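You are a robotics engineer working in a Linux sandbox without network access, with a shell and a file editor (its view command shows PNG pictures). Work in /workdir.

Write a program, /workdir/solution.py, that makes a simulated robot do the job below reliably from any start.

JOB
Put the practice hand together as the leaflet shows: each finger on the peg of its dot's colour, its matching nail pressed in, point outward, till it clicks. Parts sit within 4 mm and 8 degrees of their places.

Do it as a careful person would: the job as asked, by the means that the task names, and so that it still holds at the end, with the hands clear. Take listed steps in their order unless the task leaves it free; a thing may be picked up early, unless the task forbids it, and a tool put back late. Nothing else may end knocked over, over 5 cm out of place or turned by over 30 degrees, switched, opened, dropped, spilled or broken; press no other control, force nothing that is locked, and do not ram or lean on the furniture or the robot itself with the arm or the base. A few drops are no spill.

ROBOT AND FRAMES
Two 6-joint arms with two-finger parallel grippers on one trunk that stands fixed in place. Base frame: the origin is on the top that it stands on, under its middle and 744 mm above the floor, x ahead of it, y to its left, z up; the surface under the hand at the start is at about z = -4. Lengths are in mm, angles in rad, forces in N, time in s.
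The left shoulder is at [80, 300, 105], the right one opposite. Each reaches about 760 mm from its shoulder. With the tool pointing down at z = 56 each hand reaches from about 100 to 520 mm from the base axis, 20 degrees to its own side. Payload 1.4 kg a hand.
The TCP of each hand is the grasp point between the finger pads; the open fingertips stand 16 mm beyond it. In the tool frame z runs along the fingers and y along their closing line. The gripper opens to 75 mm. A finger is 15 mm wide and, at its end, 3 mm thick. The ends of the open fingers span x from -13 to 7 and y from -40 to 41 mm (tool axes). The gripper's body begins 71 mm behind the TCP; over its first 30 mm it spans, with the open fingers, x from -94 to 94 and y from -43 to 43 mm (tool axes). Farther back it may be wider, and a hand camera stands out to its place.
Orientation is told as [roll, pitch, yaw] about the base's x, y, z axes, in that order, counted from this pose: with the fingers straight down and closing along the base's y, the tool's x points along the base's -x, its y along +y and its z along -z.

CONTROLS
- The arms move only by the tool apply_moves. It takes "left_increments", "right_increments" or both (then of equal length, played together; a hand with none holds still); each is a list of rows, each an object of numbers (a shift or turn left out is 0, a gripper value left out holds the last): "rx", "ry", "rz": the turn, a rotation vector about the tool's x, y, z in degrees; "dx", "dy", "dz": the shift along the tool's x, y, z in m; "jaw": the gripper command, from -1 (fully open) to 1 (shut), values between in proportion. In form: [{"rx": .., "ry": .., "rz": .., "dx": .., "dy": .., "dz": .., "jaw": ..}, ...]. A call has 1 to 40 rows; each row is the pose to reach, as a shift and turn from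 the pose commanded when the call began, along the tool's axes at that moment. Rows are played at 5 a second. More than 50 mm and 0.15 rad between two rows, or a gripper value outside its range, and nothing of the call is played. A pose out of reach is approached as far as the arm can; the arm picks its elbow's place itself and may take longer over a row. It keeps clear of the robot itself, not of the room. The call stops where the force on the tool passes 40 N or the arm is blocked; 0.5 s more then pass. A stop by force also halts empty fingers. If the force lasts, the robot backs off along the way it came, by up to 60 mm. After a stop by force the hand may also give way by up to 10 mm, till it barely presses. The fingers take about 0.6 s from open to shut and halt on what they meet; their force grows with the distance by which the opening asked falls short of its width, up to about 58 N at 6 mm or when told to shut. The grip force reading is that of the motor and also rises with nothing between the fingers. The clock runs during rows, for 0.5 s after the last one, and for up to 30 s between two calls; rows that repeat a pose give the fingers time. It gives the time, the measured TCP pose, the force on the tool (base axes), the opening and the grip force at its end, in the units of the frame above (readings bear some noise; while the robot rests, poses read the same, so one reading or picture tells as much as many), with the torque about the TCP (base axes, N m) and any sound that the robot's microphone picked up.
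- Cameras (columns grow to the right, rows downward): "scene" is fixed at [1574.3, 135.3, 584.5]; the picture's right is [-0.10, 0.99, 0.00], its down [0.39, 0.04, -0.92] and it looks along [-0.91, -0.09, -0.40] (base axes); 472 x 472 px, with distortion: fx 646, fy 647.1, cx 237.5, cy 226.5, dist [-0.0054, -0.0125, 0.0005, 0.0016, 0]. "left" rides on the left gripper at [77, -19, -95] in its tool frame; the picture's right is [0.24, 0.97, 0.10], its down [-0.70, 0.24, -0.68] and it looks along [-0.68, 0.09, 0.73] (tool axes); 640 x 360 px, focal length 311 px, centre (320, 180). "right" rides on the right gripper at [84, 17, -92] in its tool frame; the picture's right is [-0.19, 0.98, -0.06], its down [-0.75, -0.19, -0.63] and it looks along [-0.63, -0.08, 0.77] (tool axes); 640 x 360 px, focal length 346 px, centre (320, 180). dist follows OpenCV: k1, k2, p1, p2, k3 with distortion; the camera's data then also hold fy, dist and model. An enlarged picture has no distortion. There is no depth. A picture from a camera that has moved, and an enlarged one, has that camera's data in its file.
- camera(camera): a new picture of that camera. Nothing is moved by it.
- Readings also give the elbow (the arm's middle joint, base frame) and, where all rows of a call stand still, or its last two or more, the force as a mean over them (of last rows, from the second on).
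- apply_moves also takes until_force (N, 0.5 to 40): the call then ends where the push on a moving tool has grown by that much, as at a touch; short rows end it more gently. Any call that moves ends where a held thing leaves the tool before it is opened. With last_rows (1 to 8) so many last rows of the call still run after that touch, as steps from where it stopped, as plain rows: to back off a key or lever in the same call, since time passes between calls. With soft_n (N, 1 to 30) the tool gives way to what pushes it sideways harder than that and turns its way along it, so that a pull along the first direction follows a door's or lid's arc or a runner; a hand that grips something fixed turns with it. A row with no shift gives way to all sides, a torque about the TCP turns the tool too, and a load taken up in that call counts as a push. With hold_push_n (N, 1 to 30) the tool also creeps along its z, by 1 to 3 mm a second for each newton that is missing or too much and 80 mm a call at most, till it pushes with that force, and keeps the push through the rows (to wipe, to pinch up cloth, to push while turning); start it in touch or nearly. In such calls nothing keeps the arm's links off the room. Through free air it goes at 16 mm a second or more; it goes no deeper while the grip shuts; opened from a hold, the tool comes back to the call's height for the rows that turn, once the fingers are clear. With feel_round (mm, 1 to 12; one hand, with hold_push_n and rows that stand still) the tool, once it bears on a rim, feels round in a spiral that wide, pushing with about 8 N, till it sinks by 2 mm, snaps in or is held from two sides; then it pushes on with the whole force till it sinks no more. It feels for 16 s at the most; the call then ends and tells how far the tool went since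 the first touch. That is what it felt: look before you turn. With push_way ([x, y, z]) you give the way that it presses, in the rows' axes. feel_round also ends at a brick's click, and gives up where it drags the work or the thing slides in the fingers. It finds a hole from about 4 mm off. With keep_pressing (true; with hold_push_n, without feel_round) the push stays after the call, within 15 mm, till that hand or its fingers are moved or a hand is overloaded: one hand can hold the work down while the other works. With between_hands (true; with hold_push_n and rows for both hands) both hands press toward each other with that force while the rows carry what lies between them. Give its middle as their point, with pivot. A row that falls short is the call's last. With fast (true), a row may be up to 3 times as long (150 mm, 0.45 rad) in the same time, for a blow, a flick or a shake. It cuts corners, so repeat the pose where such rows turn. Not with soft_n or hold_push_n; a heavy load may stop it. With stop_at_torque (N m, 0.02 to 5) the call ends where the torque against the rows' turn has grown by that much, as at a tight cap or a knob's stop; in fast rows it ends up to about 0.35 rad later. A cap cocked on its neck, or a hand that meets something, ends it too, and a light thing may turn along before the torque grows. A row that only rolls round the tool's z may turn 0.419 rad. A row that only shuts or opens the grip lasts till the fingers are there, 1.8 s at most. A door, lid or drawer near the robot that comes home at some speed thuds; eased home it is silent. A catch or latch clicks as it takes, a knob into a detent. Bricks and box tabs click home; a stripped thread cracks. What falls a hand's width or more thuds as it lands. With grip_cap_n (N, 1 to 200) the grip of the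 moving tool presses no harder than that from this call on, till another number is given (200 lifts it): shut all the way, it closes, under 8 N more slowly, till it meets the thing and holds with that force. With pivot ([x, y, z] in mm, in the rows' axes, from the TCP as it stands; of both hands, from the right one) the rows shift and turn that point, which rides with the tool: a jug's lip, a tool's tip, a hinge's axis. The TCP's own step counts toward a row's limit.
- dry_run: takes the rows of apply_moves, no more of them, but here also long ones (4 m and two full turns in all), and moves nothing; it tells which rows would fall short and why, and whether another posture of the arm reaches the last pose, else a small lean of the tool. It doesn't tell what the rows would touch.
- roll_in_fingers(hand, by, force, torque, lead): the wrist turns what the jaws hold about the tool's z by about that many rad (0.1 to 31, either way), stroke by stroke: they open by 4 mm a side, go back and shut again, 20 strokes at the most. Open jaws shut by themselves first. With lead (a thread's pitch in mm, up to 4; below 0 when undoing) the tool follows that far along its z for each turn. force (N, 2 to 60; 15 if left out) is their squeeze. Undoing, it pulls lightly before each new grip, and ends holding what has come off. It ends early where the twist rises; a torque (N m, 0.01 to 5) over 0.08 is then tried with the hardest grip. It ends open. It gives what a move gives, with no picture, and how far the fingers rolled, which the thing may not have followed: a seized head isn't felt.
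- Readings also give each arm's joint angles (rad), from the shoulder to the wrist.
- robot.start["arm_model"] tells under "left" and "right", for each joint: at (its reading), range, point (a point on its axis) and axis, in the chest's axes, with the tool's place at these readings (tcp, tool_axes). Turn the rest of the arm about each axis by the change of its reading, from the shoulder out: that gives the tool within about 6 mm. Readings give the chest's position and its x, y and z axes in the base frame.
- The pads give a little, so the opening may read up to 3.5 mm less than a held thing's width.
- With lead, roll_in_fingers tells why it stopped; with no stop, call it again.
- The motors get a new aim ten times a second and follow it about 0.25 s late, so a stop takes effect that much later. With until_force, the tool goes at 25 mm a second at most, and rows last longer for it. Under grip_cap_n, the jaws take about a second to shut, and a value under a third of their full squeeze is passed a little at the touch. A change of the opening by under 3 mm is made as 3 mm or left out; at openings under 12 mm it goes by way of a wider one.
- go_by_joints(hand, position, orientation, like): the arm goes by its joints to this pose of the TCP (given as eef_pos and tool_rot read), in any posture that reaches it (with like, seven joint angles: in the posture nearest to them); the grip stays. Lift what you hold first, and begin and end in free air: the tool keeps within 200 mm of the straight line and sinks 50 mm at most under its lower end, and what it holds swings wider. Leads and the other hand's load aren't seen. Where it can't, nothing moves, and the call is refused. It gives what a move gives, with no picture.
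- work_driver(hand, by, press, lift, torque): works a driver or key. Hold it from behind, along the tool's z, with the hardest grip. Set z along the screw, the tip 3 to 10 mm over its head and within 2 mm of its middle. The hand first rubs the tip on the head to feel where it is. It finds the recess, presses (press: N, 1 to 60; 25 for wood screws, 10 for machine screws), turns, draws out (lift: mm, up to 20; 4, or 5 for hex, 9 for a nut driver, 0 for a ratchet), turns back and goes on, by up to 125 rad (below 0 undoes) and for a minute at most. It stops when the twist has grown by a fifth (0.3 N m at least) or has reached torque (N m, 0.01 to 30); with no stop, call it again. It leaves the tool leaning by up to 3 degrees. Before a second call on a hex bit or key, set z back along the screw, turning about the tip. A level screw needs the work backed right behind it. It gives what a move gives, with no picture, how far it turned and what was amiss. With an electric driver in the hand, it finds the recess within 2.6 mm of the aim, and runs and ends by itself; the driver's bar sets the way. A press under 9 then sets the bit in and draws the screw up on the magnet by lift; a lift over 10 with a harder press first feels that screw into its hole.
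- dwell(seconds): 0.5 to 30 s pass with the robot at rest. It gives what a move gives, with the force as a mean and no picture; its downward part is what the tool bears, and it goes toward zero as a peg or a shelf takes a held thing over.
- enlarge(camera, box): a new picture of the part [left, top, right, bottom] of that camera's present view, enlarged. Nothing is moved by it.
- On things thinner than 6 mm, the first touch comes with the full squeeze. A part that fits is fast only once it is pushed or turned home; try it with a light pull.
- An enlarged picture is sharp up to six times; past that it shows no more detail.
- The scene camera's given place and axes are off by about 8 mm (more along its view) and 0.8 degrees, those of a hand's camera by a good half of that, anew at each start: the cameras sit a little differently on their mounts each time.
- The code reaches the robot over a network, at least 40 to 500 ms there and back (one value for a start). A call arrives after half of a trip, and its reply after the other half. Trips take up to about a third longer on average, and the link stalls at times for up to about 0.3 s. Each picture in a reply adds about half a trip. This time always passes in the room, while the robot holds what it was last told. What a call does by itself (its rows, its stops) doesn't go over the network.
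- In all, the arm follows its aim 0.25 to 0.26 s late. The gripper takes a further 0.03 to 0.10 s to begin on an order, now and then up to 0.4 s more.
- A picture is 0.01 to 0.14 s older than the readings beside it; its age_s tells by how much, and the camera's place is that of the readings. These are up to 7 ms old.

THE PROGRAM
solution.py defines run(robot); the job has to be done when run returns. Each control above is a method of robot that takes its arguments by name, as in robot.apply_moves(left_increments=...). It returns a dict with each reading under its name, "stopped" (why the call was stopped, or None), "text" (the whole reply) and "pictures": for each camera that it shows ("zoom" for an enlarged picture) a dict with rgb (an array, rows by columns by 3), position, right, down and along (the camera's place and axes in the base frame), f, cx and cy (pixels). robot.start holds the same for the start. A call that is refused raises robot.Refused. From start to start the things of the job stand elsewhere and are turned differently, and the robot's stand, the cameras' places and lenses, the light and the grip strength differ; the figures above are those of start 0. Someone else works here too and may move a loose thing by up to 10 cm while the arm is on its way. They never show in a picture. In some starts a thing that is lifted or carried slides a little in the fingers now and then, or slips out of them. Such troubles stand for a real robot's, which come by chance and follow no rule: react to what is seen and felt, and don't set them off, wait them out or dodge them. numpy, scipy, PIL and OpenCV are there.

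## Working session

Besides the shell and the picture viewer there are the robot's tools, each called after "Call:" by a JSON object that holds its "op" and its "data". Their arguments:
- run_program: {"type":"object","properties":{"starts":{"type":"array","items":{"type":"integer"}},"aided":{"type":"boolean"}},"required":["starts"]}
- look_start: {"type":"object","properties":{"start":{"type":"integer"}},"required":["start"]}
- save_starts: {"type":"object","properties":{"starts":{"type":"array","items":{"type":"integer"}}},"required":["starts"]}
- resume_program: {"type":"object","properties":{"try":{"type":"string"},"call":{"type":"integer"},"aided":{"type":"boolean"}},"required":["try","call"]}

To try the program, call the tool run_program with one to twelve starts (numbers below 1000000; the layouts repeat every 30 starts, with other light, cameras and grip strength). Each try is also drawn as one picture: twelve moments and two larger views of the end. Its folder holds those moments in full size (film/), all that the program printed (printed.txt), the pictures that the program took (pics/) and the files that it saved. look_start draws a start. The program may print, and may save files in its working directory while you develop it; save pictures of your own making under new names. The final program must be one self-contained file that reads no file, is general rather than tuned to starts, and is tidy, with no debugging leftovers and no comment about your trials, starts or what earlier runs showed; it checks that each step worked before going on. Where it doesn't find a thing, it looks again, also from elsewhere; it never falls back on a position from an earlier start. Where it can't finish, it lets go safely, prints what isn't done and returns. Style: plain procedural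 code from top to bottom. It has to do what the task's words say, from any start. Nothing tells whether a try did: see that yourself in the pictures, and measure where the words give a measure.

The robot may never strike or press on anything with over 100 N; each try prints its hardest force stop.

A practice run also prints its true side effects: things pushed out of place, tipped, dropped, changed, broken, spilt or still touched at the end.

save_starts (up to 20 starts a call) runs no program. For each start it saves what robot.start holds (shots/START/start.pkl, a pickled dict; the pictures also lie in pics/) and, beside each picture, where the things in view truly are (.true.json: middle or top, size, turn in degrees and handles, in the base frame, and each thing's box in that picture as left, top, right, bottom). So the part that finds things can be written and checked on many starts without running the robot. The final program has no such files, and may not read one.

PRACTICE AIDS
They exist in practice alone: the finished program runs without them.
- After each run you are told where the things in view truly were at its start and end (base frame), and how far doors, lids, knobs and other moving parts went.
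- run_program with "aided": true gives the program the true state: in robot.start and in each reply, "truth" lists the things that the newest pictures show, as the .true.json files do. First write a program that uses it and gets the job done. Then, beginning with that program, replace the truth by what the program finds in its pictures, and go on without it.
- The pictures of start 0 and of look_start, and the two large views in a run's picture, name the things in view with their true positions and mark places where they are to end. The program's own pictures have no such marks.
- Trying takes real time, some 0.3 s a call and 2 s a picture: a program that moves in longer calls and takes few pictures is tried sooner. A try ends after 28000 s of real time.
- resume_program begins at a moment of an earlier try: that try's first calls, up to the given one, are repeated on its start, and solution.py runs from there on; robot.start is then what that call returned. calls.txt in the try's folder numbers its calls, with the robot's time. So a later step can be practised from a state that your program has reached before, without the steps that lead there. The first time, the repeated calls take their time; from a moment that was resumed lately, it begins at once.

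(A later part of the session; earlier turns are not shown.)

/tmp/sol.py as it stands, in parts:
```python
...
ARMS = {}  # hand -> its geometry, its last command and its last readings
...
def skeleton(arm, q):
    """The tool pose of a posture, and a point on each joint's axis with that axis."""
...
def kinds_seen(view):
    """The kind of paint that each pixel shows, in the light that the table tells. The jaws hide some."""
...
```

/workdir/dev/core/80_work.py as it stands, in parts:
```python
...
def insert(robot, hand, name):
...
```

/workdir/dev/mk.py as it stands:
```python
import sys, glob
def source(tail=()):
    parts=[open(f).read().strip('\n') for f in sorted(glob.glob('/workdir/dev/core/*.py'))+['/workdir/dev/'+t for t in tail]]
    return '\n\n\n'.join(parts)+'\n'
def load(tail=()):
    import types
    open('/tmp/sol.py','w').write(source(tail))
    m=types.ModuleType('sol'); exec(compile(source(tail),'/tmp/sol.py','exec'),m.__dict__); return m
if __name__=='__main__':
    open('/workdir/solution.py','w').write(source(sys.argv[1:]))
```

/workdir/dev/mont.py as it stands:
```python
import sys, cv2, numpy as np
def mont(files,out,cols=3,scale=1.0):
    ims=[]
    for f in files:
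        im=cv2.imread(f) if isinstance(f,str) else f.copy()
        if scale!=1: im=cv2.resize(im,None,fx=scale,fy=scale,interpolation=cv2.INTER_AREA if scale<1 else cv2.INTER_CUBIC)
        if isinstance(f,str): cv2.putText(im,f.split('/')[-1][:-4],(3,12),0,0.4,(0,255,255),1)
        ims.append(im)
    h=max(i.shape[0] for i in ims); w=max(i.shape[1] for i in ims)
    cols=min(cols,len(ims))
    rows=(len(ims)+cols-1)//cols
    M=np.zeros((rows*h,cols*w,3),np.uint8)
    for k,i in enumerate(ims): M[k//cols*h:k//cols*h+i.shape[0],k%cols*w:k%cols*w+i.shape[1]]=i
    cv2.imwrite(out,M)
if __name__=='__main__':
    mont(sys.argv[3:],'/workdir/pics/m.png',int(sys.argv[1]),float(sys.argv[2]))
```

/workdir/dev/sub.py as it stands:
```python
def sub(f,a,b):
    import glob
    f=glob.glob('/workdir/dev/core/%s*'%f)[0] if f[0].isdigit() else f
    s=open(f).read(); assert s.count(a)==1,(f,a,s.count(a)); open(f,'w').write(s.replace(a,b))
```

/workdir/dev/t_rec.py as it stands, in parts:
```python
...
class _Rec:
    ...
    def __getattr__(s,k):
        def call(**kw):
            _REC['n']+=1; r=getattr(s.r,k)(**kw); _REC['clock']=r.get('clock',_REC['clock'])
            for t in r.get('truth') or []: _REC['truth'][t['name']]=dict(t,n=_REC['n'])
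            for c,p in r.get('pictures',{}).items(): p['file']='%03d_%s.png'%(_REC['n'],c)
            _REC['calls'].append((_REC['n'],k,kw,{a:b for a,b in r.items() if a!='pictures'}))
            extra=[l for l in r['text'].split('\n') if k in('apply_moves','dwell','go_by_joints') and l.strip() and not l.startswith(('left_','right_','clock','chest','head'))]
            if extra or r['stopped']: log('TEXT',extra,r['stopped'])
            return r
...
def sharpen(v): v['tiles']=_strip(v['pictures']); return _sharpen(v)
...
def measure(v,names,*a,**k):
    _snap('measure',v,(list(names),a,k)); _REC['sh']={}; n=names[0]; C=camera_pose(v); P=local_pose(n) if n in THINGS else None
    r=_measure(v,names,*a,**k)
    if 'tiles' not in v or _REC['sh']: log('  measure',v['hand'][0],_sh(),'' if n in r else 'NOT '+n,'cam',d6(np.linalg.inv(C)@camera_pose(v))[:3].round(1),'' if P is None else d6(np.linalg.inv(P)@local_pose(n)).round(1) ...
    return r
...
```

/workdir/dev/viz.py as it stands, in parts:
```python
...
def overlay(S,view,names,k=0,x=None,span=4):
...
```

```bash
cd /workdir; cat runs/013_start20/log.txt | cut -c1-200
```

```text
   2    0.8   measure l jaj:96  cam [-1.2  1.4 -1.7] 
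   3    2.3 TEXT ["left joints allow a turn about the tool's z of: [2.094, -2.094]"] None
   4    2.3   measure l jaj:96  cam [-0.  -0.1  0. ] 
   5    3.9 TEXT ["left joints allow a turn about the tool's z of: [2.094, -2.094]"] None
   7    3.9   measure l jaj:98  cam [ 0.2 -0.1 -0.1] 
   8    7.2 TEXT ["left joints allow a turn about the tool's z of: [2.094, -2.094]"] None
  10    8.1   measure r jaj:97  cam [0.4 0.4 1.6] 
  11    9.6 TEXT ["right joints allow a turn about the tool's z of: [2.094, -2.094]"] None
  12    9.6   measure r jaj:98  cam [0.4 0.  0.1] 
  13   11.1 TEXT ["right joints allow a turn about the tool's z of: [2.094, -2.094]"] None
  15   11.1   measure r jaj:96  cam [ 0.3  0.1 -0.1] 
  16   14.5 TEXT ["right joints allow a turn about the tool's z of: [2.094, -2.094]"] None
  17   18.9 TEXT ["left joints allow a turn about the tool's z of: [0.873, 0.0]"] None
  27   18.9   find l board True bob:90 (None, array([326., -10.,  -0.,   0.,   0., -86.]))
  27   18.9   find l holder True hoh:73 (None, array([ 320., -199.,   -0.,   -0.,    0.,  -96.]))
  27   18.9   find l leaflet True lel:15 (None, array([576.,  31.,   0.,  -0.,   0., -85.]))
  27   18.9   find l teal finger True tef:31 (None, array([156., -32.,   0.,   0.,  -0., 174.]))
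  27   18.9   find l purple finger True puf:22 (None, array([166., 125.,   0.,   0.,  -0., 176.]))
  28   26.4 TEXT ["left joints allow a turn about the tool's z of: [4.363, 0.0]"] None
  38   26.4   find l board True bob:93 (None, array([327., -12.,  -0.,  -0.,  -0., -85.]))
  38   26.4   find l holder False hoh:0 
  38   26.4   find l leaflet False lel:6 
  38   26.4   find l yellow finger True yef:34 (None, array([432., 171.,  -0.,  -0.,  -0., -97.]))
  38   26.4   measure l puf:97  cam [ 0.7 -0.2 -0.4] [ 0.2  0.8  0.  -0.  -0.  -0.2]
  38   26.4   find l red finger True ref:40 (None, array([287., 191.,  -0.,  -0.,   0., 120.]))
  39   35.5 TEXT ["left joints allow a turn about the tool's z of: [2.094, -2.094]"] None
  40   39.4 TEXT ["right joints allow a turn about the tool's z of: [0.0, -0.698]"] None
  50   39.4   find r board True bob:80 (None, array([324., -12.,  -0.,   0.,  -0., -85.]))
  50   39.4   find r leaflet True lel:15 (None, array([573.,  32.,   0.,  -0.,   0., -85.]))
  50   39.4   measure r tef:98  cam [ 0.  -0.1 -0.1] [-0.4  0.1  0.  -0.  -0.   0.1]
  50   39.4   measure r yef:99  cam [-0.3  0.5 -0. ] [-0.3 -0.  -0.   0.   0.   0. ]
  50   39.4   measure r puf:100  cam [-0.2 -0.3  0.1] [-0.1  0.   0.  -0.   0.   0.1]
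  51   46.8 TEXT ["right joints allow a turn about the tool's z of: [0.0, -1.571]"] None
  61   46.8   find r holder True hoh:100 (None, array([ 318., -203.,   -0.,   -0.,    0.,  -96.]))
  61   46.8   measure r tef:99  cam [0.2 0.6 0.3] [-0.2  0.3  0.   0.   0.  -0.1]
  62   55.0 TEXT ["right joints allow a turn about the tool's z of: [2.094, -2.094]"] None
  63   59.2 TEXT ["left joints allow a turn about the tool's z of: [0.175, 0.0]"] None
  73   59.2   measure l bob:86  cam [ 0.  -0.2  0. ] [-0.2  0.3 -0.  -0.  -0.   0. ]
  73   59.2   measure l hoh:57  cam [0.  0.3 0.2] [-0.2 -0.1 -0.  -0.   0.   0. ]
  73   59.2   measure l lel:86  cam [-0.2  0.1 -0.1] [ 0.3  0.6 -0.  -0.  -0.  -0.1]
  73   59.2   measure l tef:92  cam [0.  0.1 0.2] [-0.  -0.1 -0.   0.  -0.   0. ]
  73   59.2   measure l yef:99  cam [-0.3  0.1 -0. ] [-0.3  0.3 -0.   0.   0.   0. ]
  73   59.2   measure l puf:99  cam [-0.   0.1  0.1] [-0.  -0.1  0.  -0.  -0.   0. ]
  73   59.2   measure l ref:98  cam [-0.1  0.1 -0.1] [ 0.1 -0.1 -0.   0.  -0.   0. ]
  74   66.6 TEXT ["left joints allow a turn about the tool's z of: [4.363, 0.0]"] None
  84   66.6   measure l bob:94  cam [ 0.5 -0.4  1.6] [ 0.4 -0.4  0.  -0.  -0.  -0. ]
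  84   66.6   measure l hoh:98  cam [ 0.1  0.2 -0. ] [-0.2  0.2  0.  -0.   0.   0. ]
  84   66.6   measure l lel:82  cam [-0.  0. -0.] [ 0.  0.  0. -0.  0.  0.]
  84   66.6   measure l tef:98  cam [-0.1  0.  -0. ] [ 0.  0. -0. -0.  0. -0.]
  84   66.6   measure l ref:98  cam [-0.1  0.2 -0.1] [-0. -0.  0. -0.  0. -0.]
  85   74.7 TEXT ["left joints allow a turn about the tool's z of: [2.094, -2.094]"] None
  86   78.7 TEXT ["right joints allow a turn about the tool's z of: [0.0, -0.175]"] None
  96   78.7   measure r bob:78  cam [-0.3  0.1 -0.3] [ 0.2  0.2 -0.  -0.   0.  -0. ]
  96   78.7   measure r hoh:97  cam [ 0.1 -0.   0. ] [ 0.1  0.1 -0.   0.   0.  -0. ]
  96   78.7   measure r lel:87  cam [0.  0.  0.1] [-0.  0. -0.  0.  0.  0.]
  97   88.5 TEXT ["right joints allow a turn about the tool's z of: [1.571, -2.793]"] None
  98   93.9 TEXT ["right joints allow a turn about the tool's z of: [4.014, -0.175]"] None
  99   95.4 TEXT ["right joints allow a turn about the tool's z of: [1.745, 0.0]"] None
 109   95.4   measure r bob:89  cam [-0.9  0.4  0.1] [ 0.   0.9  0.   0.   0.  -0. ]
 109   95.4   measure r hoh:99  cam [ 0.5 -0.2 -0.1] [-0.1  0.1  0.  -0.   0.   0. ]
 109   95.4   measure r tef:94  cam [-0.  -0.1 -0.1] [-0.  0. -0. -0.  0.  0.]
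 109   95.4   find r blue finger True blf:33 (None, array([355., 334.,   0.,   0.,  -0.,  -7.]))
 109   95.4   measure r yef:100  cam [0.  0.2 0. ] [-0. -0. -0.  0. -0. -0.]
 109   95.4   measure r puf:97  cam [-0.2  0.2  0.2] [-0. -0. -0. -0.  0.  0.]
 109   95.4   measure r ref:99  cam [ 0.1  0.  -0. ] [ 0.  0. -0.  0.  0. -0.]
 110  105.1 TEXT ["right joints allow a turn about the tool's z of: [1.92, -2.269]"] None
 111  108.6 TEXT ["right joints allow a turn about the tool's z of: [0.698, -1.047]"] None
 121  108.6   measure r bob:87  cam [-0.8  0.1 -0.3] [ 0.1  0.4  0.   0.   0.  -0. ]
 121  108.6   measure r hoh:99  cam [ 0.1 -0.2 -0. ] [-0.  -0.1 -0.   0.   0.  -0. ]
 121  108.6   measure r lel:75  cam [-0. -0. -0.] [ 0. -0. -0. -0. -0.  0.]
 121  108.6   measure r tef:100  cam [ 0.2  0.1 -0.2] [ 0. -0. -0. -0.  0.  0.]
 121  108.6   measure r yef:100  cam [ 0.1 -0.3  0.1] [ 0.  -0.1  0.   0.   0.  -0. ]
 122  114.3 TEXT ["right joints allow a turn about the tool's z of: [0.0, -4.189]"] None
 132  114.3   measure r bob:94  cam [ 1.8 -0.1 -0.2] [-0.4 -0.1  0.   0.  -0.   0. ]
 132  114.3   measure r lel:85  cam [-0.  0. -0.] [-0. -0. -0. -0. -0.  0.]
 132  114.3   measure r tef:99  cam [ 0.4 -0.  -0.2] [ 0. -0. -0.  0. -0.  0.]
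 133  122.2 TEXT ["right joints allow a turn about the tool's z of: [2.094, -2.094]"] None
 134  125.9 TEXT ["left joints allow a turn about the tool's z of: [0.698, -0.349]"] None
 144  125.9   measure l bob:86  cam [-0.1 -0.4  0.5] [ 0.3  0.3  0.   0.  -0.  -0. ]
 144  125.9   measure l hoh:83  cam [-0. -0.  0.] [ 0. -0. -0.  0.  0. -0.]
 144  125.9   measure l lel:85  cam [-0.1  0.   0. ] [ 0.1 -0.   0.  -0.  -0.   0. ]
 144  125.9   measure l tef:99  cam [ 0.  -0.2  0.1] [-0. -0.  0. -0. -0. -0.]
 144  125.9   measure l yef:100  cam [ 0.2 -0.3 -0.2] [-0.1 -0.1 -0.  -0.  -0.   0. ]
 144  125.9   measure l puf:99  cam [-0.2 -0.2  0. ] [-0. -0. -0.  0.  0. -0.]
 145  135.4 TEXT ["left joints allow a turn about the tool's z of: [1.222, -2.967]"] None
 146  137.9 TEXT ["left joints allow a turn about the tool's z of: [0.524, -0.698]"] None
 156  137.9   measure l bob:90  cam [-0.5  0.   1.1] [ 0.4  0.3  0.  -0.  -0.  -0. ]
 156  137.9   measure l hoh:64  cam [-0.1  0.  -0. ] [ 0.  0. -0. -0.  0.  0.]
 156  137.9   measure l lel:80  cam [-0.  0. -0.] [-0.  0. -0. -0.  0. -0.]
 156  137.9   measure l tef:100  cam [-0.1  0.1  0. ] [-0. -0.  0. -0. -0.  0.]
 156  137.9   measure l puf:100  cam [ 0.  0. -0.] [-0. -0. -0.  0. -0. -0.]
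 156  137.9 teal finger left [  0.   -13.09  20.12   0.     0.    90.01] True
 157  144.2 TEXT ["left joints allow a turn about the tool's z of: [0.524, -0.698]"] None
 158  147.1 TEXT ["left joints allow a turn about the tool's z of: [1.745, -2.443]"] None
 160  147.1   measure l tef:91  cam [ 0.  -0.2  0.1] [ 0.4  0.5  0.   0.  -0.   0.2]
 161  148.9 TEXT ["left joints allow a turn about the tool's z of: [1.745, -2.443]"] None
 161  148.9   lower 22.0 [2.5 0.8 1.7] [-0.4 -0.4  0.3] lag [-4. 14. -3.  0. -4. 10.]
 162  149.8 TEXT ["left joints allow a turn about the tool's z of: [1.745, -2.443]"] None
 162  149.8   lower 16.0 [0.2 0.6 0. ] [ 0.   0.2 -0.2] lag [-3.  9.  2. -6. -4.  4.]
 164  149.8   measure l tef:96  cam [ 0.  -0.   0.1] [ 0.3 -0.8  0.  -0.   0.   0. ]
 165  151.2 TEXT ["left joints allow a turn about the tool's z of: [1.745, -2.443]"] None
 165  151.2   lower 8.0 [0.6 0.1 0. ] [ 0.   0.1 -0.1] lag [-5.  8.  4. -6. -3.  5.]
 166  152.1 TEXT ["left joints allow a turn about the tool's z of: [1.745, -2.443]"] None
 166  152.1   lower 3.0 [ 1.2 -0.5 -0.6] [ 0.   0.1 -0.2] lag [-7.  3.  8. -7. -3.  4.]
 167  153.0 TEXT ["left joints allow a turn about the tool's z of: [1.745, -2.443]"] None
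 167  153.0   lower 0.0 [-0.4 -1.   0.4] [ 0.   0.1 -0.1] lag [ -4.   1.  14. -11.  -4.   1.]
 168  154.2 TEXT ["left joints allow a turn about the tool's z of: [1.745, -2.443]"] None
 169  155.7 TEXT ["left joints allow a turn about the tool's z of: [1.745, -2.443]"] None
 171  155.7   measure l tef:92  cam [-0.  0. -0.] [ 0.1 -0.3  0.2 -0.1  0.5 -0.3]
 172  160.2 TEXT ["left joints allow a turn about the tool's z of: [3.142, -1.047]"] None
 174  160.2   measure l tef:89 bob:99  cam [-0.1  0.  -0.6] [ 0.1 -0.1  0.1 -0.2 -0.5 -0. ]
 175  162.0 TEXT ["left joints allow a turn about the tool's z of: [3.142, -1.047]"] None
 175  162.0   lower 26.3 [-2.2 -2.4 -0.3] [0.3 0.2 0.4] lag [ 1.  3.  8. -5.  3.  4.]
 176  162.8 TEXT ["left joints allow a turn about the tool's z of: [3.142, -1.047]"] None
 176  162.8   lower 20.3 [-1.9 -0.9  0.4] [-0.1  0.   0.1] lag [ 3.  4.  9. -9.  0.  1.]
 178  162.8   measure l tef:91 bob:98  cam [-0.1  0.2 -0.3] [ 0.1 -0.   0.  -0.1 -0.2  0. ]
 179  164.4 TEXT ["left joints allow a turn about the tool's z of: [3.142, -1.047]"] None
 179  164.4   lower 16.3 [-1.2 -1.1  0.8] [0.2 0.2 0. ] lag [ 3.  5. 10. -9.  4.  0.]
 180  165.3 TEXT ["left joints allow a turn about the tool's z of: [3.142, -1.047]"] None
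 180  165.3   lower 13.3 [-1.5 -0.3 -0.4] [ 0.1  0.2 -0.1] lag [ 4.  8.  2. -4.  6. -2.]
 181  166.1 TEXT ["left joints allow a turn about the tool's z of: [3.142, -1.047]"] None
 181  166.1   lower 10.8 [-0.2  0.3 -1.2] [-0.3 -0.1  0. ] lag [ 5.  4.  5. -6.  1. -2.]
 182  167.8 TEXT ["left joints allow a turn about the tool's z of: [3.142, -1.047]"] None
 182  167.8   press 0 [ 1.  -0.   1.5] [-0.2 -0.1 -0.1] F None 16.4
 183  169.2 TEXT ["left joints allow a turn about the tool's z of: [3.142, -1.047]"] None
 183  169.2   press 4 [1.  1.2 0.1] [ 0.3  0.3 -0.4] F None 16.4
 184  170.7 TEXT ["left joints allow a turn about the tool's z of: [3.142, -1.047]"] None
 184  170.7   press 10 [ 1.   1.3 -0.3] [ 0.   0.3 -0.3] F None 16.4
 185  172.2 TEXT ["left joints allow a turn about the tool's z of: [3.142, -1.047]"] None
 185  172.2   press 18 [ 0.1  1.2 -1.1] [-0.2  0.2 -0.1] F None 16.4
 186  173.6 TEXT ["left joints allow a turn about the tool's z of: [3.142, -1.047]"] None
 186  173.6   press 27 [-1.1  3.  -3.4] [-0.8  0.4 -0.2] F None 16.4
 187  178.9 TEXT ["left joints allow a turn about the tool's z of: [3.142, -1.047]"] None
 187  178.9   press 1 [0.6 0.5 0.6] [ 0.2  0.4 -0.1] F None 16.4
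 188  180.1 TEXT ["left joints allow a turn about the tool's z of: [3.142, -1.047]"] None
 189  181.6 TEXT ["left joints allow a turn about the tool's z of: [3.142, -1.047]"] None
 190  182.9 TEXT ["left joints allow a turn about the tool's z of: [3.142, -1.047]"] None
 192  182.9   measure l bob:93 tef:97  cam [-0.1 -0.2 -0.1] [-0.1  0.2 -0.  -0.  -0.   0. ]
 192  182.9 blue finger left [  0.   -14.54  20.02   6.3   -6.3   89.85] True
 193  187.1 TEXT ["left joints allow a turn about the tool's z of: [3.142, -1.047]"] None
 194  190.4 TEXT ["left joints allow a turn about the tool's z of: [3.491, -0.698]"] None
 196  190.4   measure l blf:99  cam [ 0.1 -0.6  0.3] [-1.6  0.9  0.1  0.  -0.   0.4]
 197  192.2 TEXT ["left joints allow a turn about the tool's z of: [3.491, -0.698]"] None
 197  192.2   lower 22.0 [ 1.2  0.9 -0.3] [-0.  -0.1  0.2] lag [ 3. -1. 10. -6.  2.  3.]
 198  193.1 TEXT ["left joints allow a turn about the tool's z of: [3.491, -0.698]"] None
 198  193.1   lower 16.0 [-0.3 -0.5 -0.7] [ 0.  -0.1  0.2] lag [ 5.  2.  5. -3.  1.  3.]
 200  193.1   measure l blf:98  cam [-0.1  0.   0. ] [-0.1 -0.9  0.  -0.  -0.  -0.1]
 201  194.7 TEXT ["left joints allow a turn about the tool's z of: [3.491, -0.698]"] None
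 201  194.7   lower 8.0 [-0.5  0.6 -0.7] [-0.1  0.1 -0.4] lag [ 2.  2.  3. -2.  3. -1.]
 202  195.6 TEXT ["left joints allow a turn about the tool's z of: [3.491, -0.698]"] None
 202  195.6   lower 3.0 [0.  0.5 0.1] [-0.   0.1 -0.3] lag [ 0.  1.  5. -4.  3. -2.]
 203  196.4 TEXT ["left joints allow a turn about the tool's z of: [3.491, -0.698]"] None
 203  196.4   lower 0.0 [-0.9  0.2 -0.7] [ 0.1 -0.1 -0.2] lag [ 1.  5. -3.  2.  2. -3.]
 204  197.7 TEXT ["left joints allow a turn about the tool's z of: [3.491, -0.698]"] None
 205  199.2 TEXT ["left joints allow a turn about the tool's z of: [3.491, -0.698]"] None
 207  199.2   measure l blf:83  cam [ 0. -0. -0.] [-1.1 -0.2 -0.1  0.5 -1.4  0.8]
 208  203.7 TEXT ["left joints allow a turn about the tool's z of: [2.967, -1.222]"] None
 210  203.7   measure l blf:72 bob:91 tef:100  cam [-0.  0.  0.] [-0.1 -0.3  0.2 -0.3  0.2  0.1]
 211  205.5 TEXT ["left joints allow a turn about the tool's z of: [2.967, -1.222]"] None
 211  205.5   lower 26.3 [ 0.9  0.6 -0.1] [-0.1 -0.1 -0.3] lag [-1.  5. -2.  1. -0. -5.]
 212  206.4 TEXT ["left joints allow a turn about the tool's z of: [2.967, -1.222]"] None
 212  206.4   lower 20.3 [ 0.   0.6 -0.3] [-0.2  0.1 -0.1] lag [-1.  3. -0. -2. -1. -6.]
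 214  206.4   measure l blf:80 bob:96 tef:99  cam [-0.   0.2 -0.1] [ 0.  -0.2  0.1 -0.3  0.1  0. ]
 215  208.0 TEXT ["left joints allow a turn about the tool's z of: [2.967, -1.222]"] None
 215  208.0   lower 16.3 [1.2 0.4 0.1] [-0.   0.1  0.1] lag [-3. -0.  5. -4.  1. -1.]
 216  208.9 TEXT ["left joints allow a turn about the tool's z of: [2.967, -1.222]"] None
 216  208.9   lower 13.3 [ 0.5  0.3 -0.1] [-0.   0.1  0.1] lag [-4. -1.  6. -5.  1.  1.]
 217  209.8 TEXT ["left joints allow a turn about the tool's z of: [2.967, -1.222]"] None
 217  209.8   lower 10.8 [ 0.1 -0.3  0.4] [ 0.1 -0.1  0.1] lag [-3.  0.  6. -4.  1.  1.]
 218  211.4 TEXT ["left joints allow a turn about the tool's z of: [2.967, -1.222]"] None
 218  211.4   press 0 [ 0.5 -0.3  1.5] [ 0.2 -0.3  0.1] F None 15.8
 219  212.9 TEXT ["left joints allow a turn about the tool's z of: [2.967, -1.222]"] None
 219  212.9   press 4 [ 0.5 -0.2  0.7] [ 0.1 -0.3  0.1] F None 15.8
 220  214.4 TEXT ["left joints allow a turn about the tool's z of: [2.967, -1.222]"] None
 220  214.4   press 10 [ 0.3  0.5 -0.1] [-0.  -0.2  0. ] F None 15.8
 221  215.8 TEXT ["left joints allow a turn about the tool's z of: [2.967, -1.222]"] None
 221  215.8   press 18 [-0.1  0.6 -0.6] [ 0.1 -0.2  0. ] F None 15.8
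 222  217.3 TEXT ["left joints allow a turn about the tool's z of: [2.967, -1.222]"] None
 222  217.3   press 27 [-2.4  2.8 -4.6] [-0.7  0.6  0.1] F None 15.8
 223  222.6 TEXT ["left joints allow a turn about the tool's z of: [2.967, -1.222]"] None
 223  222.6   press 1 [ 0.3 -0.2  0.5] [ 0.1 -0.   0.1] F None 15.8
 224  223.8 TEXT ["left joints allow a turn about the tool's z of: [2.967, -1.222]"] None
 225  225.3 TEXT ["left joints allow a turn about the tool's z of: [2.967, -1.222]"] None
 226  226.6 TEXT ["left joints allow a turn about the tool's z of: [2.967, -1.222]"] None
 228  226.6   measure l bob:91 tef:98 blf:99  cam [ 0.7 -0.3 -0. ] [ 0.2  0.3  0.  -0.   0.   0.2]
 229  231.6 TEXT ["left joints allow a turn about the tool's z of: [2.094, -2.094]"] None
 230  236.4 TEXT ["right joints allow a turn about the tool's z of: [3.142, -1.047]"] None
 240  236.4   measure r hoh:99  cam [ 0.1  0.2 -0. ] [ 0.1 -0.3 -0.   0.   0.   0. ]
 240  236.4   find r teal nail True ten:45 ('holder', array([ 257., -176.,   12.,    0.,   -0.,  -96.]))
 240  236.4   find r blue nail True bln:57 ('holder', array([ 353., -230.,   12.,    0.,   -0.,  -96.]))
 240  236.4   find r purple nail True pun:100 ('holder', array([ 286., -223.,   12.,   -0.,    0.,  -96.]))
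 240  236.4   find r red nail True ren:100 ('holder', array([ 324., -183.,   12.,   -0.,   -0.,  -96.]))
 240  236.4 teal nail right [ 0.   -2.34 20.6   0.    0.   90.01] True
 241  241.5 TEXT ["right joints allow a turn about the tool's z of: [3.142, -1.047]"] None
 242  245.6 TEXT ["right joints allow a turn about the tool's z of: [1.571, -2.793]"] None
 244  245.6   measure r ten:98  cam [-0.  -0.1 -0. ] [-0.2  0.8  0.   0.   0.  -0.4]
 245  247.4 TEXT ["right joints allow a turn about the tool's z of: [1.396, -2.793]"] None
 245  247.4   lower 22.0 [-0.5 -0.8  0.4] [-0.  -0.3 -0.6] lag [ -1.  11.   0.  -3.   2. -10.]
 246  248.3 TEXT ["right joints allow a turn about the tool's z of: [1.396, -2.793]"] None
 246  248.3   lower 16.0 [0.1 0.4 0.7] [0.1 0.1 0. ] lag [-2.  6.  7. -9.  2. -4.]
 248  248.3   measure r ten:98  cam [ 0.   0.1 -0. ] [ 0.2 -0.7 -0.   0.   0.   0.1]
 249  249.7 TEXT ["right joints allow a turn about the tool's z of: [1.396, -2.793]"] None
 249  249.7   lower 8.0 [ 1.1  0.4 -0.2] [ 0.  -0.   0.2] lag [-1.  3.  9. -7.  2. -2.]
 250  250.6 TEXT ["right joints allow a turn about the tool's z of: [1.396, -2.793]"] None
 250  250.6   lower 3.0 [ 0.9 -0.6 -0.1] [0.1 0.1 0.3] lag [ 3.  1. 11. -9.  3. -1.]
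 251  251.4 TEXT ["right joints allow a turn about the tool's z of: [1.396, -2.793]"] None
 251  251.4   lower 0.0 [-0.4  0.1 -0.2] [ 0.1 -0.   0.1] lag [-1.  3.  8. -8.  4.  2.]
 252  252.7 TEXT ["right joints allow a turn about the tool's z of: [1.396, -2.793]"] None
 253  254.2 TEXT ["right joints allow a turn about the tool's z of: [1.396, -2.793]"] None
 255  254.2   measure r ten:95  cam [-0.  0. -0.] [ 0.2 -0.   0.1 -0.   0.3  0.6]
 256  256.8 TEXT ["right joints allow a turn about the tool's z of: [1.222, -2.967]"] None
 258  256.8   measure r ten:81 bob:94 tef:96 blf:98  cam [0.3 0.2 0.1] [ 0.  -0.1  0.1  0.3  0.1  0.2]
 259  258.9 TEXT ["right joints allow a turn about the tool's z of: [1.222, -2.967]"] None
 259  258.9   lower 20.7 [ 0.3 -0.7  0.3] [-0.1  0.2  0.1] lag [ 4.  3.  8. -9. -0. -2.]
 260  259.8 TEXT ["right joints allow a turn about the tool's z of: [1.222, -2.967]"] None
 260  259.8   lower 14.7 [0.3 0.6 0.7] [-0.4 -0.1 -0.1] lag [ 4.  7.  6. -4. -2. -3.]
 262  259.8   measure r ten:92 bob:89 tef:96 blf:97  cam [0.1 0.  0.2] [-0.  -0.1  0.1 -0.1 -0.5  0.1]
 263  261.4 TEXT ["right joints allow a turn about the tool's z of: [1.222, -2.967]"] None
 263  261.4   lower 10.7 [-0.3 -0.7 -1.1] [ 0.1  0.1 -0.2] lag [ 3.  4.  4. -5. -0. -6.]
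 264  262.2 TEXT ["right joints allow a turn about the tool's z of: [1.222, -2.967]"] None
 264  262.2   lower 7.7 [-0.  -0.3 -1. ] [0.1 0.  0.2] lag [ 4.  3.  3. -3.  0. -2.]
 265  263.1 TEXT ["right joints allow a turn about the tool's z of: [1.222, -2.967]"] None
 265  263.1   lower 5.2 [-0.1 -0.5  0.3] [0.1 0.  0.2] lag [ 4.  4.  4. -7.  1. -0.]
 266  264.4 TEXT ["right joints allow a turn about the tool's z of: [1.222, -2.967]"] None
 266  264.4   press 0 [ 0.2 -0.1  0.5] [-0.  -0.2  0.1] F None 13.0
 267  265.8 TEXT ["right joints allow a turn about the tool's z of: [1.222, -2.967]"] None
 267  265.8   press 4 [ 0.5 -0.3 -0. ] [-0.  -0.2  0.2] F None 13.0
 268  267.3 TEXT ["right joints allow a turn about the tool's z of: [1.222, -2.967]"] None
 268  267.3   press 10 [ 0.6 -0.3 -0.7] [ 0.1 -0.2 -0.1] F None 13.0
 269  268.8 TEXT ["right joints allow a turn about the tool's z of: [1.222, -2.967]"] None
 269  268.8   press 18 [ 0.2 -0.5 -1.5] [ 0.2 -0.3 -0.1] F None 13.0
 270  270.0 TEXT ["right joints allow a turn about the tool's z of: [1.222, -2.967]", 'heard: snap'] None
 270  270.0   press 27 [ 0.6 -1.2 -3.6] [ 0.5 -0.2  0.1] F None 13.0
 271  274.3 TEXT ["right joints allow a turn about the tool's z of: [1.222, -2.967]"] None
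 271  274.3   press 1 [ 0.1 -0.4 -0.6] [ 0.1  0.  -0.1] F None 13.0
 272  275.5 TEXT ["right joints allow a turn about the tool's z of: [1.222, -2.967]"] None
 273  277.0 TEXT ["right joints allow a turn about the tool's z of: [1.222, -2.967]"] None
 274  278.2 TEXT ["right joints allow a turn about the tool's z of: [1.222, -2.967]"] None
 276  278.2   measure r bob:98 tef:100 blf:99 ten:98  cam [ 0.2 -0.2  0.1] [ 0.   0.2  0.   0.   0.  -0. ]
 276  278.2 blue nail right [ 0.   -2.34 20.6   0.    0.   90.01] True
 277  280.4 TEXT ["right joints allow a turn about the tool's z of: [1.222, -2.967]"] None
 278  282.9 TEXT ["right joints allow a turn about the tool's z of: [1.745, -2.443]"] None
 280  282.9   measure r bln:99  cam [ 0. -0. -0.] [ 0.6  0.2 -0.   0.   0.   0.2]
 281  284.7 TEXT ["right joints allow a turn about the tool's z of: [1.745, -2.443]"] None
 281  284.7   lower 22.0 [ 0.5  2.4 -0.5] [ 0.2 -0.4  0. ] lag [-7.  6.  1.  2.  7.  9.]
 282  285.6 TEXT ["right joints allow a turn about the tool's z of: [1.745, -2.443]"] None
 282  285.6   lower 16.0 [-1.2  0.7 -0.3] [0.1 0.5 0.1] lag [-4.  0.  6. -9.  2.  8.]
 284  285.6   measure r bln:98  cam [ 0.   0.1 -0.1] [ 0.2 -0.  -0.  -0.   0.  -0. ]
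 285  286.9 TEXT ["right joints allow a turn about the tool's z of: [1.745, -2.443]"] None
 285  286.9   lower 8.0 [ 0.4  0.6 -0.1] [-0.1 -0.1  0.2] lag [-4.  2.  5. -4.  2. 10.]
 286  287.8 TEXT ["right joints allow a turn about the tool's z of: [1.745, -2.443]"] None
 286  287.8   lower 3.0 [ 0.1 -0.1  0.1] [-0.1 -0.3 -0.3] lag [-4.  7. -1.  2.  2.  4.]
 287  288.7 TEXT ["right joints allow a turn about the tool's z of: [1.745, -2.443]"] None
 287  288.7   lower 0.0 [-0.7 -0.5 -0.6] [-0.1  0.2 -0.1] lag [-2.  4.  0. -2.  0.  1.]
 288  289.9 TEXT ["right joints allow a turn about the tool's z of: [1.745, -2.443]"] None
 289  291.4 TEXT ["right joints allow a turn about the tool's z of: [1.745, -2.443]"] None
 291  291.4   measure r bln:95  cam [-0.  0. -0.] [ 0.5 -0.2  0.  -0.2  0.8  0.7]
 292  294.6 TEXT ["right joints allow a turn about the tool's z of: [0.873, -3.142]"] None
 294  294.6   measure r bln:94 bob:91 tef:97 blf:97 ten:97  cam [-0.1  0.1 -0.3] [-0.  -0.2  0.2  0.2 -0.   0.1]
 295  296.6 TEXT ["right joints allow a turn about the tool's z of: [0.873, -3.142]"] None
 295  296.6   lower 20.7 [ 1.6 -1.1  2.1] [-0.3 -0.2  0.1] lag [ 3. 12. -2. -1.  1.  0.]
 296  297.5 TEXT ["right joints allow a turn about the tool's z of: [0.873, -3.142]"] None
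 296  297.5   lower 14.7 [ 1.2 -1.  -0.9] [ 0.1  0.1 -0. ] lag [ 5.  6. -1. -0. -0. -4.]
 298  297.5   measure r bln:87 bob:93 tef:100 blf:97 ten:95  cam [-0.   0.1 -0.3] [ 0.1 -0.1  0.1 -0.1 -0.7 -0. ]
 299  299.3 TEXT ["right joints allow a turn about the tool's z of: [0.873, -3.142]"] None
 299  299.3   lower 10.7 [-0.2 -0.  -3.4] [ 0.4  0.1 -0.2] lag [ 2. -3.  1.  0.  2. -4.]
 300  300.2 TEXT ["right joints allow a turn about the tool's z of: [0.873, -3.142]"] None
 300  300.2   lower 7.7 [ 0.7 -0.4 -1.2] [ 0.5  0.1 -0.1] lag [ 3. -9. 10. -9.  3. -5.]
 301  301.0 TEXT ["right joints allow a turn about the tool's z of: [0.873, -3.142]"] None
 301  301.0   lower 5.2 [ 0.1 -0.4 -1. ] [ 0.2  0.2 -0.1] lag [  4. -10.   8.  -7.   1.  -8.]
 302  302.3 TEXT ["right joints allow a turn about the tool's z of: [0.873, -3.142]"] None
 302  302.3   press 0 [-0.2  1.   1.3] [-0.1 -0.1 -0.1] F None 12.4
 303  303.8 TEXT ["right joints allow a turn about the tool's z of: [0.873, -3.142]"] None
 303  303.8   press 4 [0.3 0.3 0.7] [-0.2 -0.2  0.1] F None 12.4
 304  305.2 TEXT ["right joints allow a turn about the tool's z of: [0.873, -3.142]"] None
 304  305.2   press 10 [-0.1  0.6 -0.5] [-0.1 -0.3 -0. ] F None 12.4
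 305  306.7 TEXT ["right joints allow a turn about the tool's z of: [0.873, -3.142]"] None
 305  306.7   press 18 [-0.3  0.2 -1.6] [-0.1 -0.6  0.1] F None 12.4
 306  308.2 TEXT ["right joints allow a turn about the tool's z of: [0.873, -3.316]", 'heard: snap'] None
 306  308.2   press 27 [-0.8 -1.3 -4.2] [ 0.3 -0.4  0.2] F None 12.4
 307  313.1 TEXT ["right joints allow a turn about the tool's z of: [0.873, -3.142]", 'heard: pop'] None
 307  313.1   press 1 [-0.5  0.2  0.3] [-0.2 -0.3  0.3] F None 12.4
 308  314.2 TEXT ["right joints allow a turn about the tool's z of: [0.873, -3.142]", 'heard: snap'] None
 309  315.6 TEXT ["right joints allow a turn about the tool's z of: [0.873, -3.316]"] None
 310  316.9 TEXT ["right joints allow a turn about the tool's z of: [0.873, -3.316]"] None
 312  316.9   measure r bob:83 tef:99 blf:100 ten:95 bln:97  cam [0.  0.2 0.1] [-0.2 -0.1 -0.   0.   0.   0. ]
 313  322.2 TEXT ["right joints allow a turn about the tool's z of: [2.094, -2.094]"] None
```

```bash
cd /workdir && sed -i "s/'left_','right_','clock'/'left','right','clock'/" dev/t_rec.py && grep -v "allow a turn.*\"\] None" runs/013_start29/log.txt | grep -v "measure\|lower" | tail -24 | cut -c1-170; cat > dev/tr.py <<'EOF'
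import mk,pickle,cv2,glob,numpy as np,viz
from mont import mont
np.set_printoptions(precision=2,suppress=True,linewidth=200)
S=mk.load()
def trace(d): 
    t=pickle.load(open(f'/workdir/runs/{d}/trace.pkl','rb')); t['dir']=d; return t
def restore(t,sn):
    for D,v in zip((S.ARMS,S.THINGS,S.BELIEF),pickle.loads(sn['state'])): D.clear(); D.update(v)
    v=dict(sn['view']); v['pictures']=[dict(p,rgb=cv2.imread(f"/workdir/runs/{t['dir']}/pics/{p['file']}")[...,::-1].copy()) for p in v['pictures']]
    if v['big']: v['kinds']=S.kinds_seen(S.sharpen(v))
    return v
def snap(t,n,k=0): return [s for s in t['snaps'] if s['n']==n][k]
if __name__=='__main__':
    import sys; t=trace(sys.argv[1]); ims=[]
    for n in map(int,sys.argv[3:]):
        sn=snap(t,n); v=restore(t,sn)
        if v['big']: ims.append(cv2.resize(viz.overlay(S,v,list(S.THINGS)),(640,360),interpolation=cv2.INTER_AREA)); continue
        names,a,k=sn['args']; print(n,S.measure(v,names,*a,**k)); ims+=[viz.overlay(S,v,names,j) for j in range(len(v['pictures']))]
    mont(ims,'/workdir/pics/m.png',2 if len(ims)<5 else 4,float(sys.argv[2]))
EOF
cat > dev/t.py <<'EOF'
from tr import *
X=[];Y=[]
for d in('013_start20','013_start29'):
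    t=trace(d); restore(t,t['snaps'][-1])
    for n,k,kw,r in t['calls']:
        if 'cmd' in r:
            h=r['hand']; T,P,A=S.skeleton(S.ARMS[h],r['q']); F=np.array(r[h+'_wrist_force']); M=np.array(r[h+'_wrist_torque'])
            tau=np.cross(A,T[:3,3]-P)@F/1000+A@M; X.append(r['cmd']-r['q']); Y.append(-tau)
            if np.linalg.norm(F)>13: print(n,F,M,r.get('heard'))
X=np.array(X);Y=np.array(Y); k=(X*Y).sum(0)/(X*X).sum(0); print(k,(Y-k*X).std(0)); print(r.keys())
EOF
python3 dev/t.py; python3 dev/tr.py 013_start20 0.7 214 262 298 312
```

```text
 212  215.5   press 1 [-0.1 -1.   7. ] [-0.7 -0.5 -0.3] F None 16.8
 217  219.4 blue finger left [  0.   -13.27  20.25   0.     0.   -90.01] True
 243  247.2   press 0 [ 0.6 -0.1  1.4] [ 0.2  0.3 -0. ] F None 15.8
 244  248.9   press 4 [-0.2 -0.4 -0.6] [ 0.1 -0.   0.1] F None 15.8
 245  250.6   press 10 [-0.6 -0.6 -1.4] [ 0.2 -0.2 -0. ] F None 15.8
 246  252.3   press 18 [-0.3 -0.1 -2.4] [ 0.3 -0.3 -0.1] F None 15.8
 247  253.8   press 27 [-2.8  0.4 -5.1] [ 0.8 -0.4 -0. ] F None 15.8
 249  260.5   press 1 [0.4 0.3 0. ] [ 0.1 -0.  -0.1] F None 15.8
 267  277.3   find r blue nail True bln:30 ('holder', array([ 396., -230.,   13.,   -0.,    0., -104.]))
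 267  277.3   find r yellow nail True yen:100 ('holder', array([ 440., -195.,   13.,   -0.,    0., -104.]))
 267  277.3   find r purple nail True pun:47 ('holder', array([ 330., -213.,   13.,    0.,   -0., -104.]))
 267  277.3   find r red nail True ren:52 ('holder', array([ 374., -179.,   13.,   -0.,   -0., -104.]))
 267  277.3 Traceback (most recent call last):
  File "solution.py", line 1232, in run
    hand,grip,spot=plan(name); log(name,hand,d6(grip@DOWN),spot is None)
                   ~~~~^^^^^^
  File "solution.py", line 1027, in plan
    here, seat, picks, seats, direct = rigid(place_of(name)), seat_pose(name), [], [], []
                                             ~~~~~~~~^^^^^^
  File "solution.py", line 364, in place_of
    parent, local = THINGS[name]['parent'], local_pose(name, x)
                    ~~~~~~^^^^^^
KeyError: 'teal nail'
[ WARN:0@0.349] global loadsave.cpp:275 findDecoder imread_('/workdir/runs/013_start20/pics/311_right.png'): can't open/read file: check file path/integrity
Traceback (most recent call last):
  File "/workdir/dev/t.py", line 4, in <module>
    t=trace(d); restore(t,t['snaps'][-1])
                ~~~~~~~^^^^^^^^^^^^^^^^^^
  File "/workdir/dev/tr.py", line 9, in restore
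    v=dict(sn['view']); v['pictures']=[dict(p,rgb=cv2.imread(f"/workdir/runs/{t['dir']}/pics/{p['file']}")[...,::-1].copy()) for p in v['pictures']]
                                                  ~~~~~~~~~~~~~~~~~~~~~~~~~~~~~~~~~~~~~~~~~~~~~~~~~~~~~~~~^^^^^^^^^^
TypeError: 'NoneType' object is not subscriptable
[ WARN:0@0.387] global loadsave.cpp:275 findDecoder imread_('/workdir/runs/013_start20/pics/213_left.png'): can't open/read file: check file path/integrity
Traceback (most recent call last):
  File "/workdir/dev/tr.py", line 16, in <module>
    sn=snap(t,n); v=restore(t,sn)
                    ~~~~~~~^^^^^^
  File "/workdir/dev/tr.py", line 9, in restore
    v=dict(sn['view']); v['pictures']=[dict(p,rgb=cv2.imread(f"/workdir/runs/{t['dir']}/pics/{p['file']}")[...,::-1].copy()) for p in v['pictures']]
                                                  ~~~~~~~~~~~~~~~~~~~~~~~~~~~~~~~~~~~~~~~~~~~~~~~~~~~~~~~~^^^^^^^^^^
TypeError: 'NoneType' object is not subscriptable
```

View /workdir/pics/m.png

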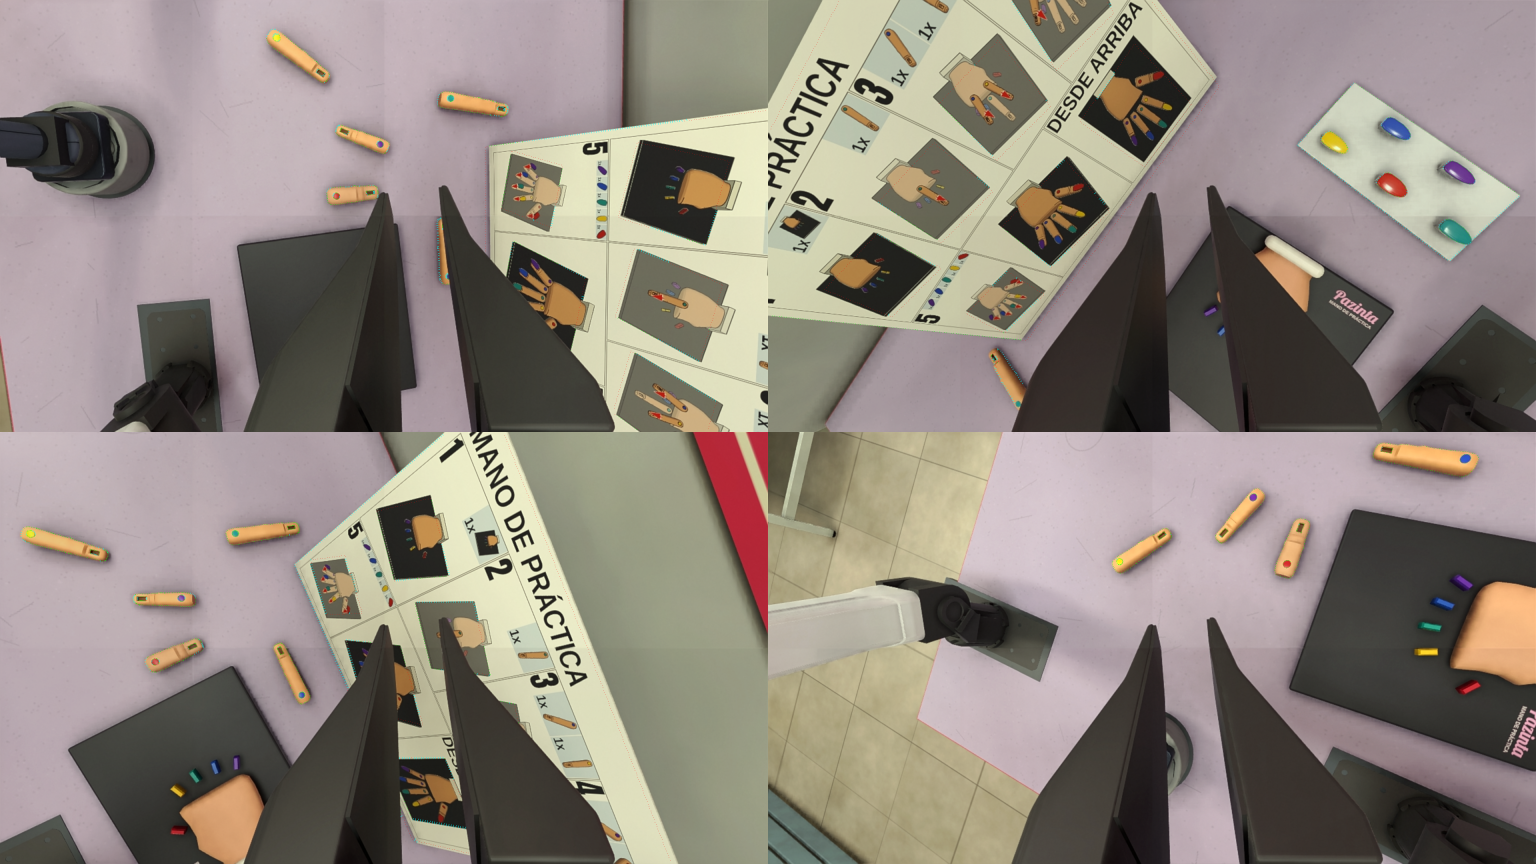

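```bash
cd /workdir && ls runs/013_start20/pics | grep png | tr '\n' ' ' | cut -c1-400; ls runs/013_start20/pics | grep png | tail -3;  ls runs/013_start20/pics | wc -l; ls -la runs/013_start20; grep -v "allow a turn.*\"\] None" runs/013_start29/log.txt | awk '$1>185 && $1<218' | cut -c1-150
```

```text
000_left.png 000_right.png 000_scene.png 002_left.png 004_left.png 006_left.png 007_zoom.png 011_right.png 013_right.png 015_right.png 016_zoom.png 020_left.png 021_zoom.png 022_zoom.png 024_zoom.png 025_zoom.png 026_zoom.png 027_zoom.png 028_zoom.png 029_zoom.png 030_zoom.png 033_left.png 034_zoom.png 035_zoom.png 036_zoom.png 037_zoom.png 038_zoom.png 039_zoom.png 040_zoom.png 041_zoom.png 042_z
329_zoom.png
343_right.png
344_zoom.png
378
total 25104
drwxr-xr-x  4 agent agent     4096 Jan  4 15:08 .
drwxr-xr-x 21 agent agent     4096 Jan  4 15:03 ..
-rw-r--r--  1 agent agent     6498 Jan  1  1970 calls.txt
drwxr-xr-x  2 agent agent     4096 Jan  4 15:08 film
-rw-r--r--  1 agent agent   983783 Jan  1  1970 film.png
-rw-r--r--  1 agent agent    24767 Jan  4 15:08 log.txt
drwxr-xr-x  2 agent agent    20480 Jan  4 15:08 pics
-rw-r--r--  1 agent agent        0 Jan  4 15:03 printed.txt
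-rw-r--r--  1 agent agent    61771 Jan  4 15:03 solution.py
-rw-r--r--  1 agent agent 24576391 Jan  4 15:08 trace.pkl
 187  178.9   measure l tef:93  cam [-0.  -0.3  0.3] [-0.5  0.   0.  -0.   0.  -0.2]
 188  180.6   lower 8.0 [ 0.4 -0.4  0.9] [ 0.1  0.  -0.2] lag [ 4.  7.  3. -3.  3. -3.]
 189  181.5   lower 3.0 [-0.1  0.1 -0.6] [-0.3  0.  -0.2] lag [ 4.  2.  7. -8.  3. -5.]
 190  182.4   lower 0.0 [ 0.5 -0.2 -0.4] [-0.1  0.1 -0.2] lag [ 3.  0.  9. -9.  5. -7.]
 194  185.2   measure l tef:77  cam [ 0.  -0.1  0. ] [-0.8 -0.2 -0.9  0.3 -0.1  1.4]
 198  193.5   measure l tef:76 bob:83  cam [ 0.2 -0.6 -0. ] [-0.   0.5 -0.2  1.3  0.6 -0.7]
 199  195.4   lower 26.5 [ 2.   2.  -6.6] [ 0.3  0.5 -0.1] lag [ -1. -10.   1.   1.  -1.  -4.]
 200  196.3   lower 20.5 [ 1.   0.8 -1.4] [0.2 0.6 0. ] lag [  1. -16.  16. -11.  -6.  -4.]
 202  196.3   measure l tef:80 bob:86  cam [ 0.2 -0.5  0.3] [ 0.1  0.4  0.2  0.6  0.1 -0.1]
 203  198.1   lower 16.5 [-0.   0.4 -0.7] [ 0.  -0.1  0.3] lag [-0. -8.  2. -1. -1.  2.]
 204  199.0   lower 13.5 [ 0.1  0.4 -0.9] [ 0.  -0.   0.3] lag [-0. -7. -2.  1. -2.  6.]
 205  199.9   lower 11.0 [-0.9 -0.4  1.8] [ 0.1 -0.1  0.1] lag [ 1. -6.  5. -7.  0.  3.]
 206  201.8   press 0 [ 0.1 -0.6  9.9] [-0.3 -0.2 -0. ] F None 16.8
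 207  203.5   press 4 [-0.2 -0.4  8.7] [-0.6 -0.4 -0.1] F None 16.8
 208  205.2   press 10 [-1.  -0.9  8.2] [-0.5 -0.5 -0.2] F None 16.8
 209  206.9   press 18 [-1.5 -0.9  6.6] [-0.5 -0.6 -0.2] F None 16.8
 210  208.5   press 27 [-3.6 -1.2  1.1] [ 0.2 -0.6 -0.1] F None 16.8
 212  215.5   press 1 [-0.1 -1.   7. ] [-0.7 -0.5 -0.3] F None 16.8
 217  219.4   measure l tef:99 bob:88  cam [-0.2  0.2  0.4] [-0.   1.3 -0.2 -0.5  1.4  0.2]
 217  219.4 blue finger left [  0.   -13.27  20.25   0.     0.   -90.01] True
```

```bash
cd /workdir && python3 - <<'EOF'
import sys; sys.path.insert(0,'dev')
from sub import sub
sub('dev/tr.py',"t['dir']=d; return t","""t['dir']=d
    fs=sorted((f for f in glob.glob(f'/workdir/runs/{d}/pics/*.png') if '/000_' not in f),key=lambda f:int(f.split('/')[-1].split('_')[0]))
    t['files']=dict(zip([c[0] for c in t['calls'] if c[1] in('camera','enlarge')],fs)); return t""")
sub('dev/tr.py','''cv2.imread(f"/workdir/runs/{t['dir']}/pics/{p['file']}")''',"cv2.imread(t['files'][int(p['file'].split('_')[0])])")
EOF
python3 dev/t.py; python3 dev/tr.py 013_start29 0.7 187 194 202 217; cp pics/m.png /tmp/a.png;  python3 dev/tr.py 013_start20 0.7 214 262 298 312; python3 dev/mont.py 1 1 /tmp/a.png pics/m.png
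```

```text
185 [ 1.6 -1.1 19.2] [ 0.08 -0.07 -0.04] None
186 [-1.   1.3 25.6] [-0.31 -0.4   0.02] None
221 [ 0.8 -0.5 18.6] [-0.18 -0.15  0.03] None
222 [-0.8  1.8 24.5] [-0.38 -0.41  0.06] None
269 [ 0.1  0.1 18.9] [-0.08 -0.04  0.06] None
270 [-0.3 -0.5 25.6] [-0.04 -0.13  0.01] snap
305 [ 0.3  0.3 16.7] [-0.07 -0.08  0.04] None
306 [ 0.3 -0.1 24.2] [-0.1  -0.07 -0.01] snap
209 [-0.5 -1.3 19.1] [0.41 0.06 0.  ] None
210 [-0.7  0.1 26. ] [0.18 0.1  0.07] None
246 [ 0.6 -1.3 18.3] [ 0.19 -0.16  0.05] None
247 [ 0.   1.1 25.2] [-0.05 -0.12 -0.03] None
[11.54 74.35 72.55  5.09  9.49  2.54] [0.27 0.59 0.79 0.5  0.11 0.08]
dict_keys(['stopped', 'text', '3.00 times; it has an f, cx and cy of its own', 'truth'])
187 ['teal finger']
194 ['teal finger']
202 ['teal finger', 'board']
217 ['teal finger', 'board']
214 ['blue finger', 'board', 'teal finger']
262 ['teal nail', 'board', 'teal finger', 'blue finger']
298 ['blue nail', 'board', 'teal finger', 'blue finger', 'teal nail']
312 ['board', 'teal finger', 'blue finger', 'teal nail', 'blue nail']
```

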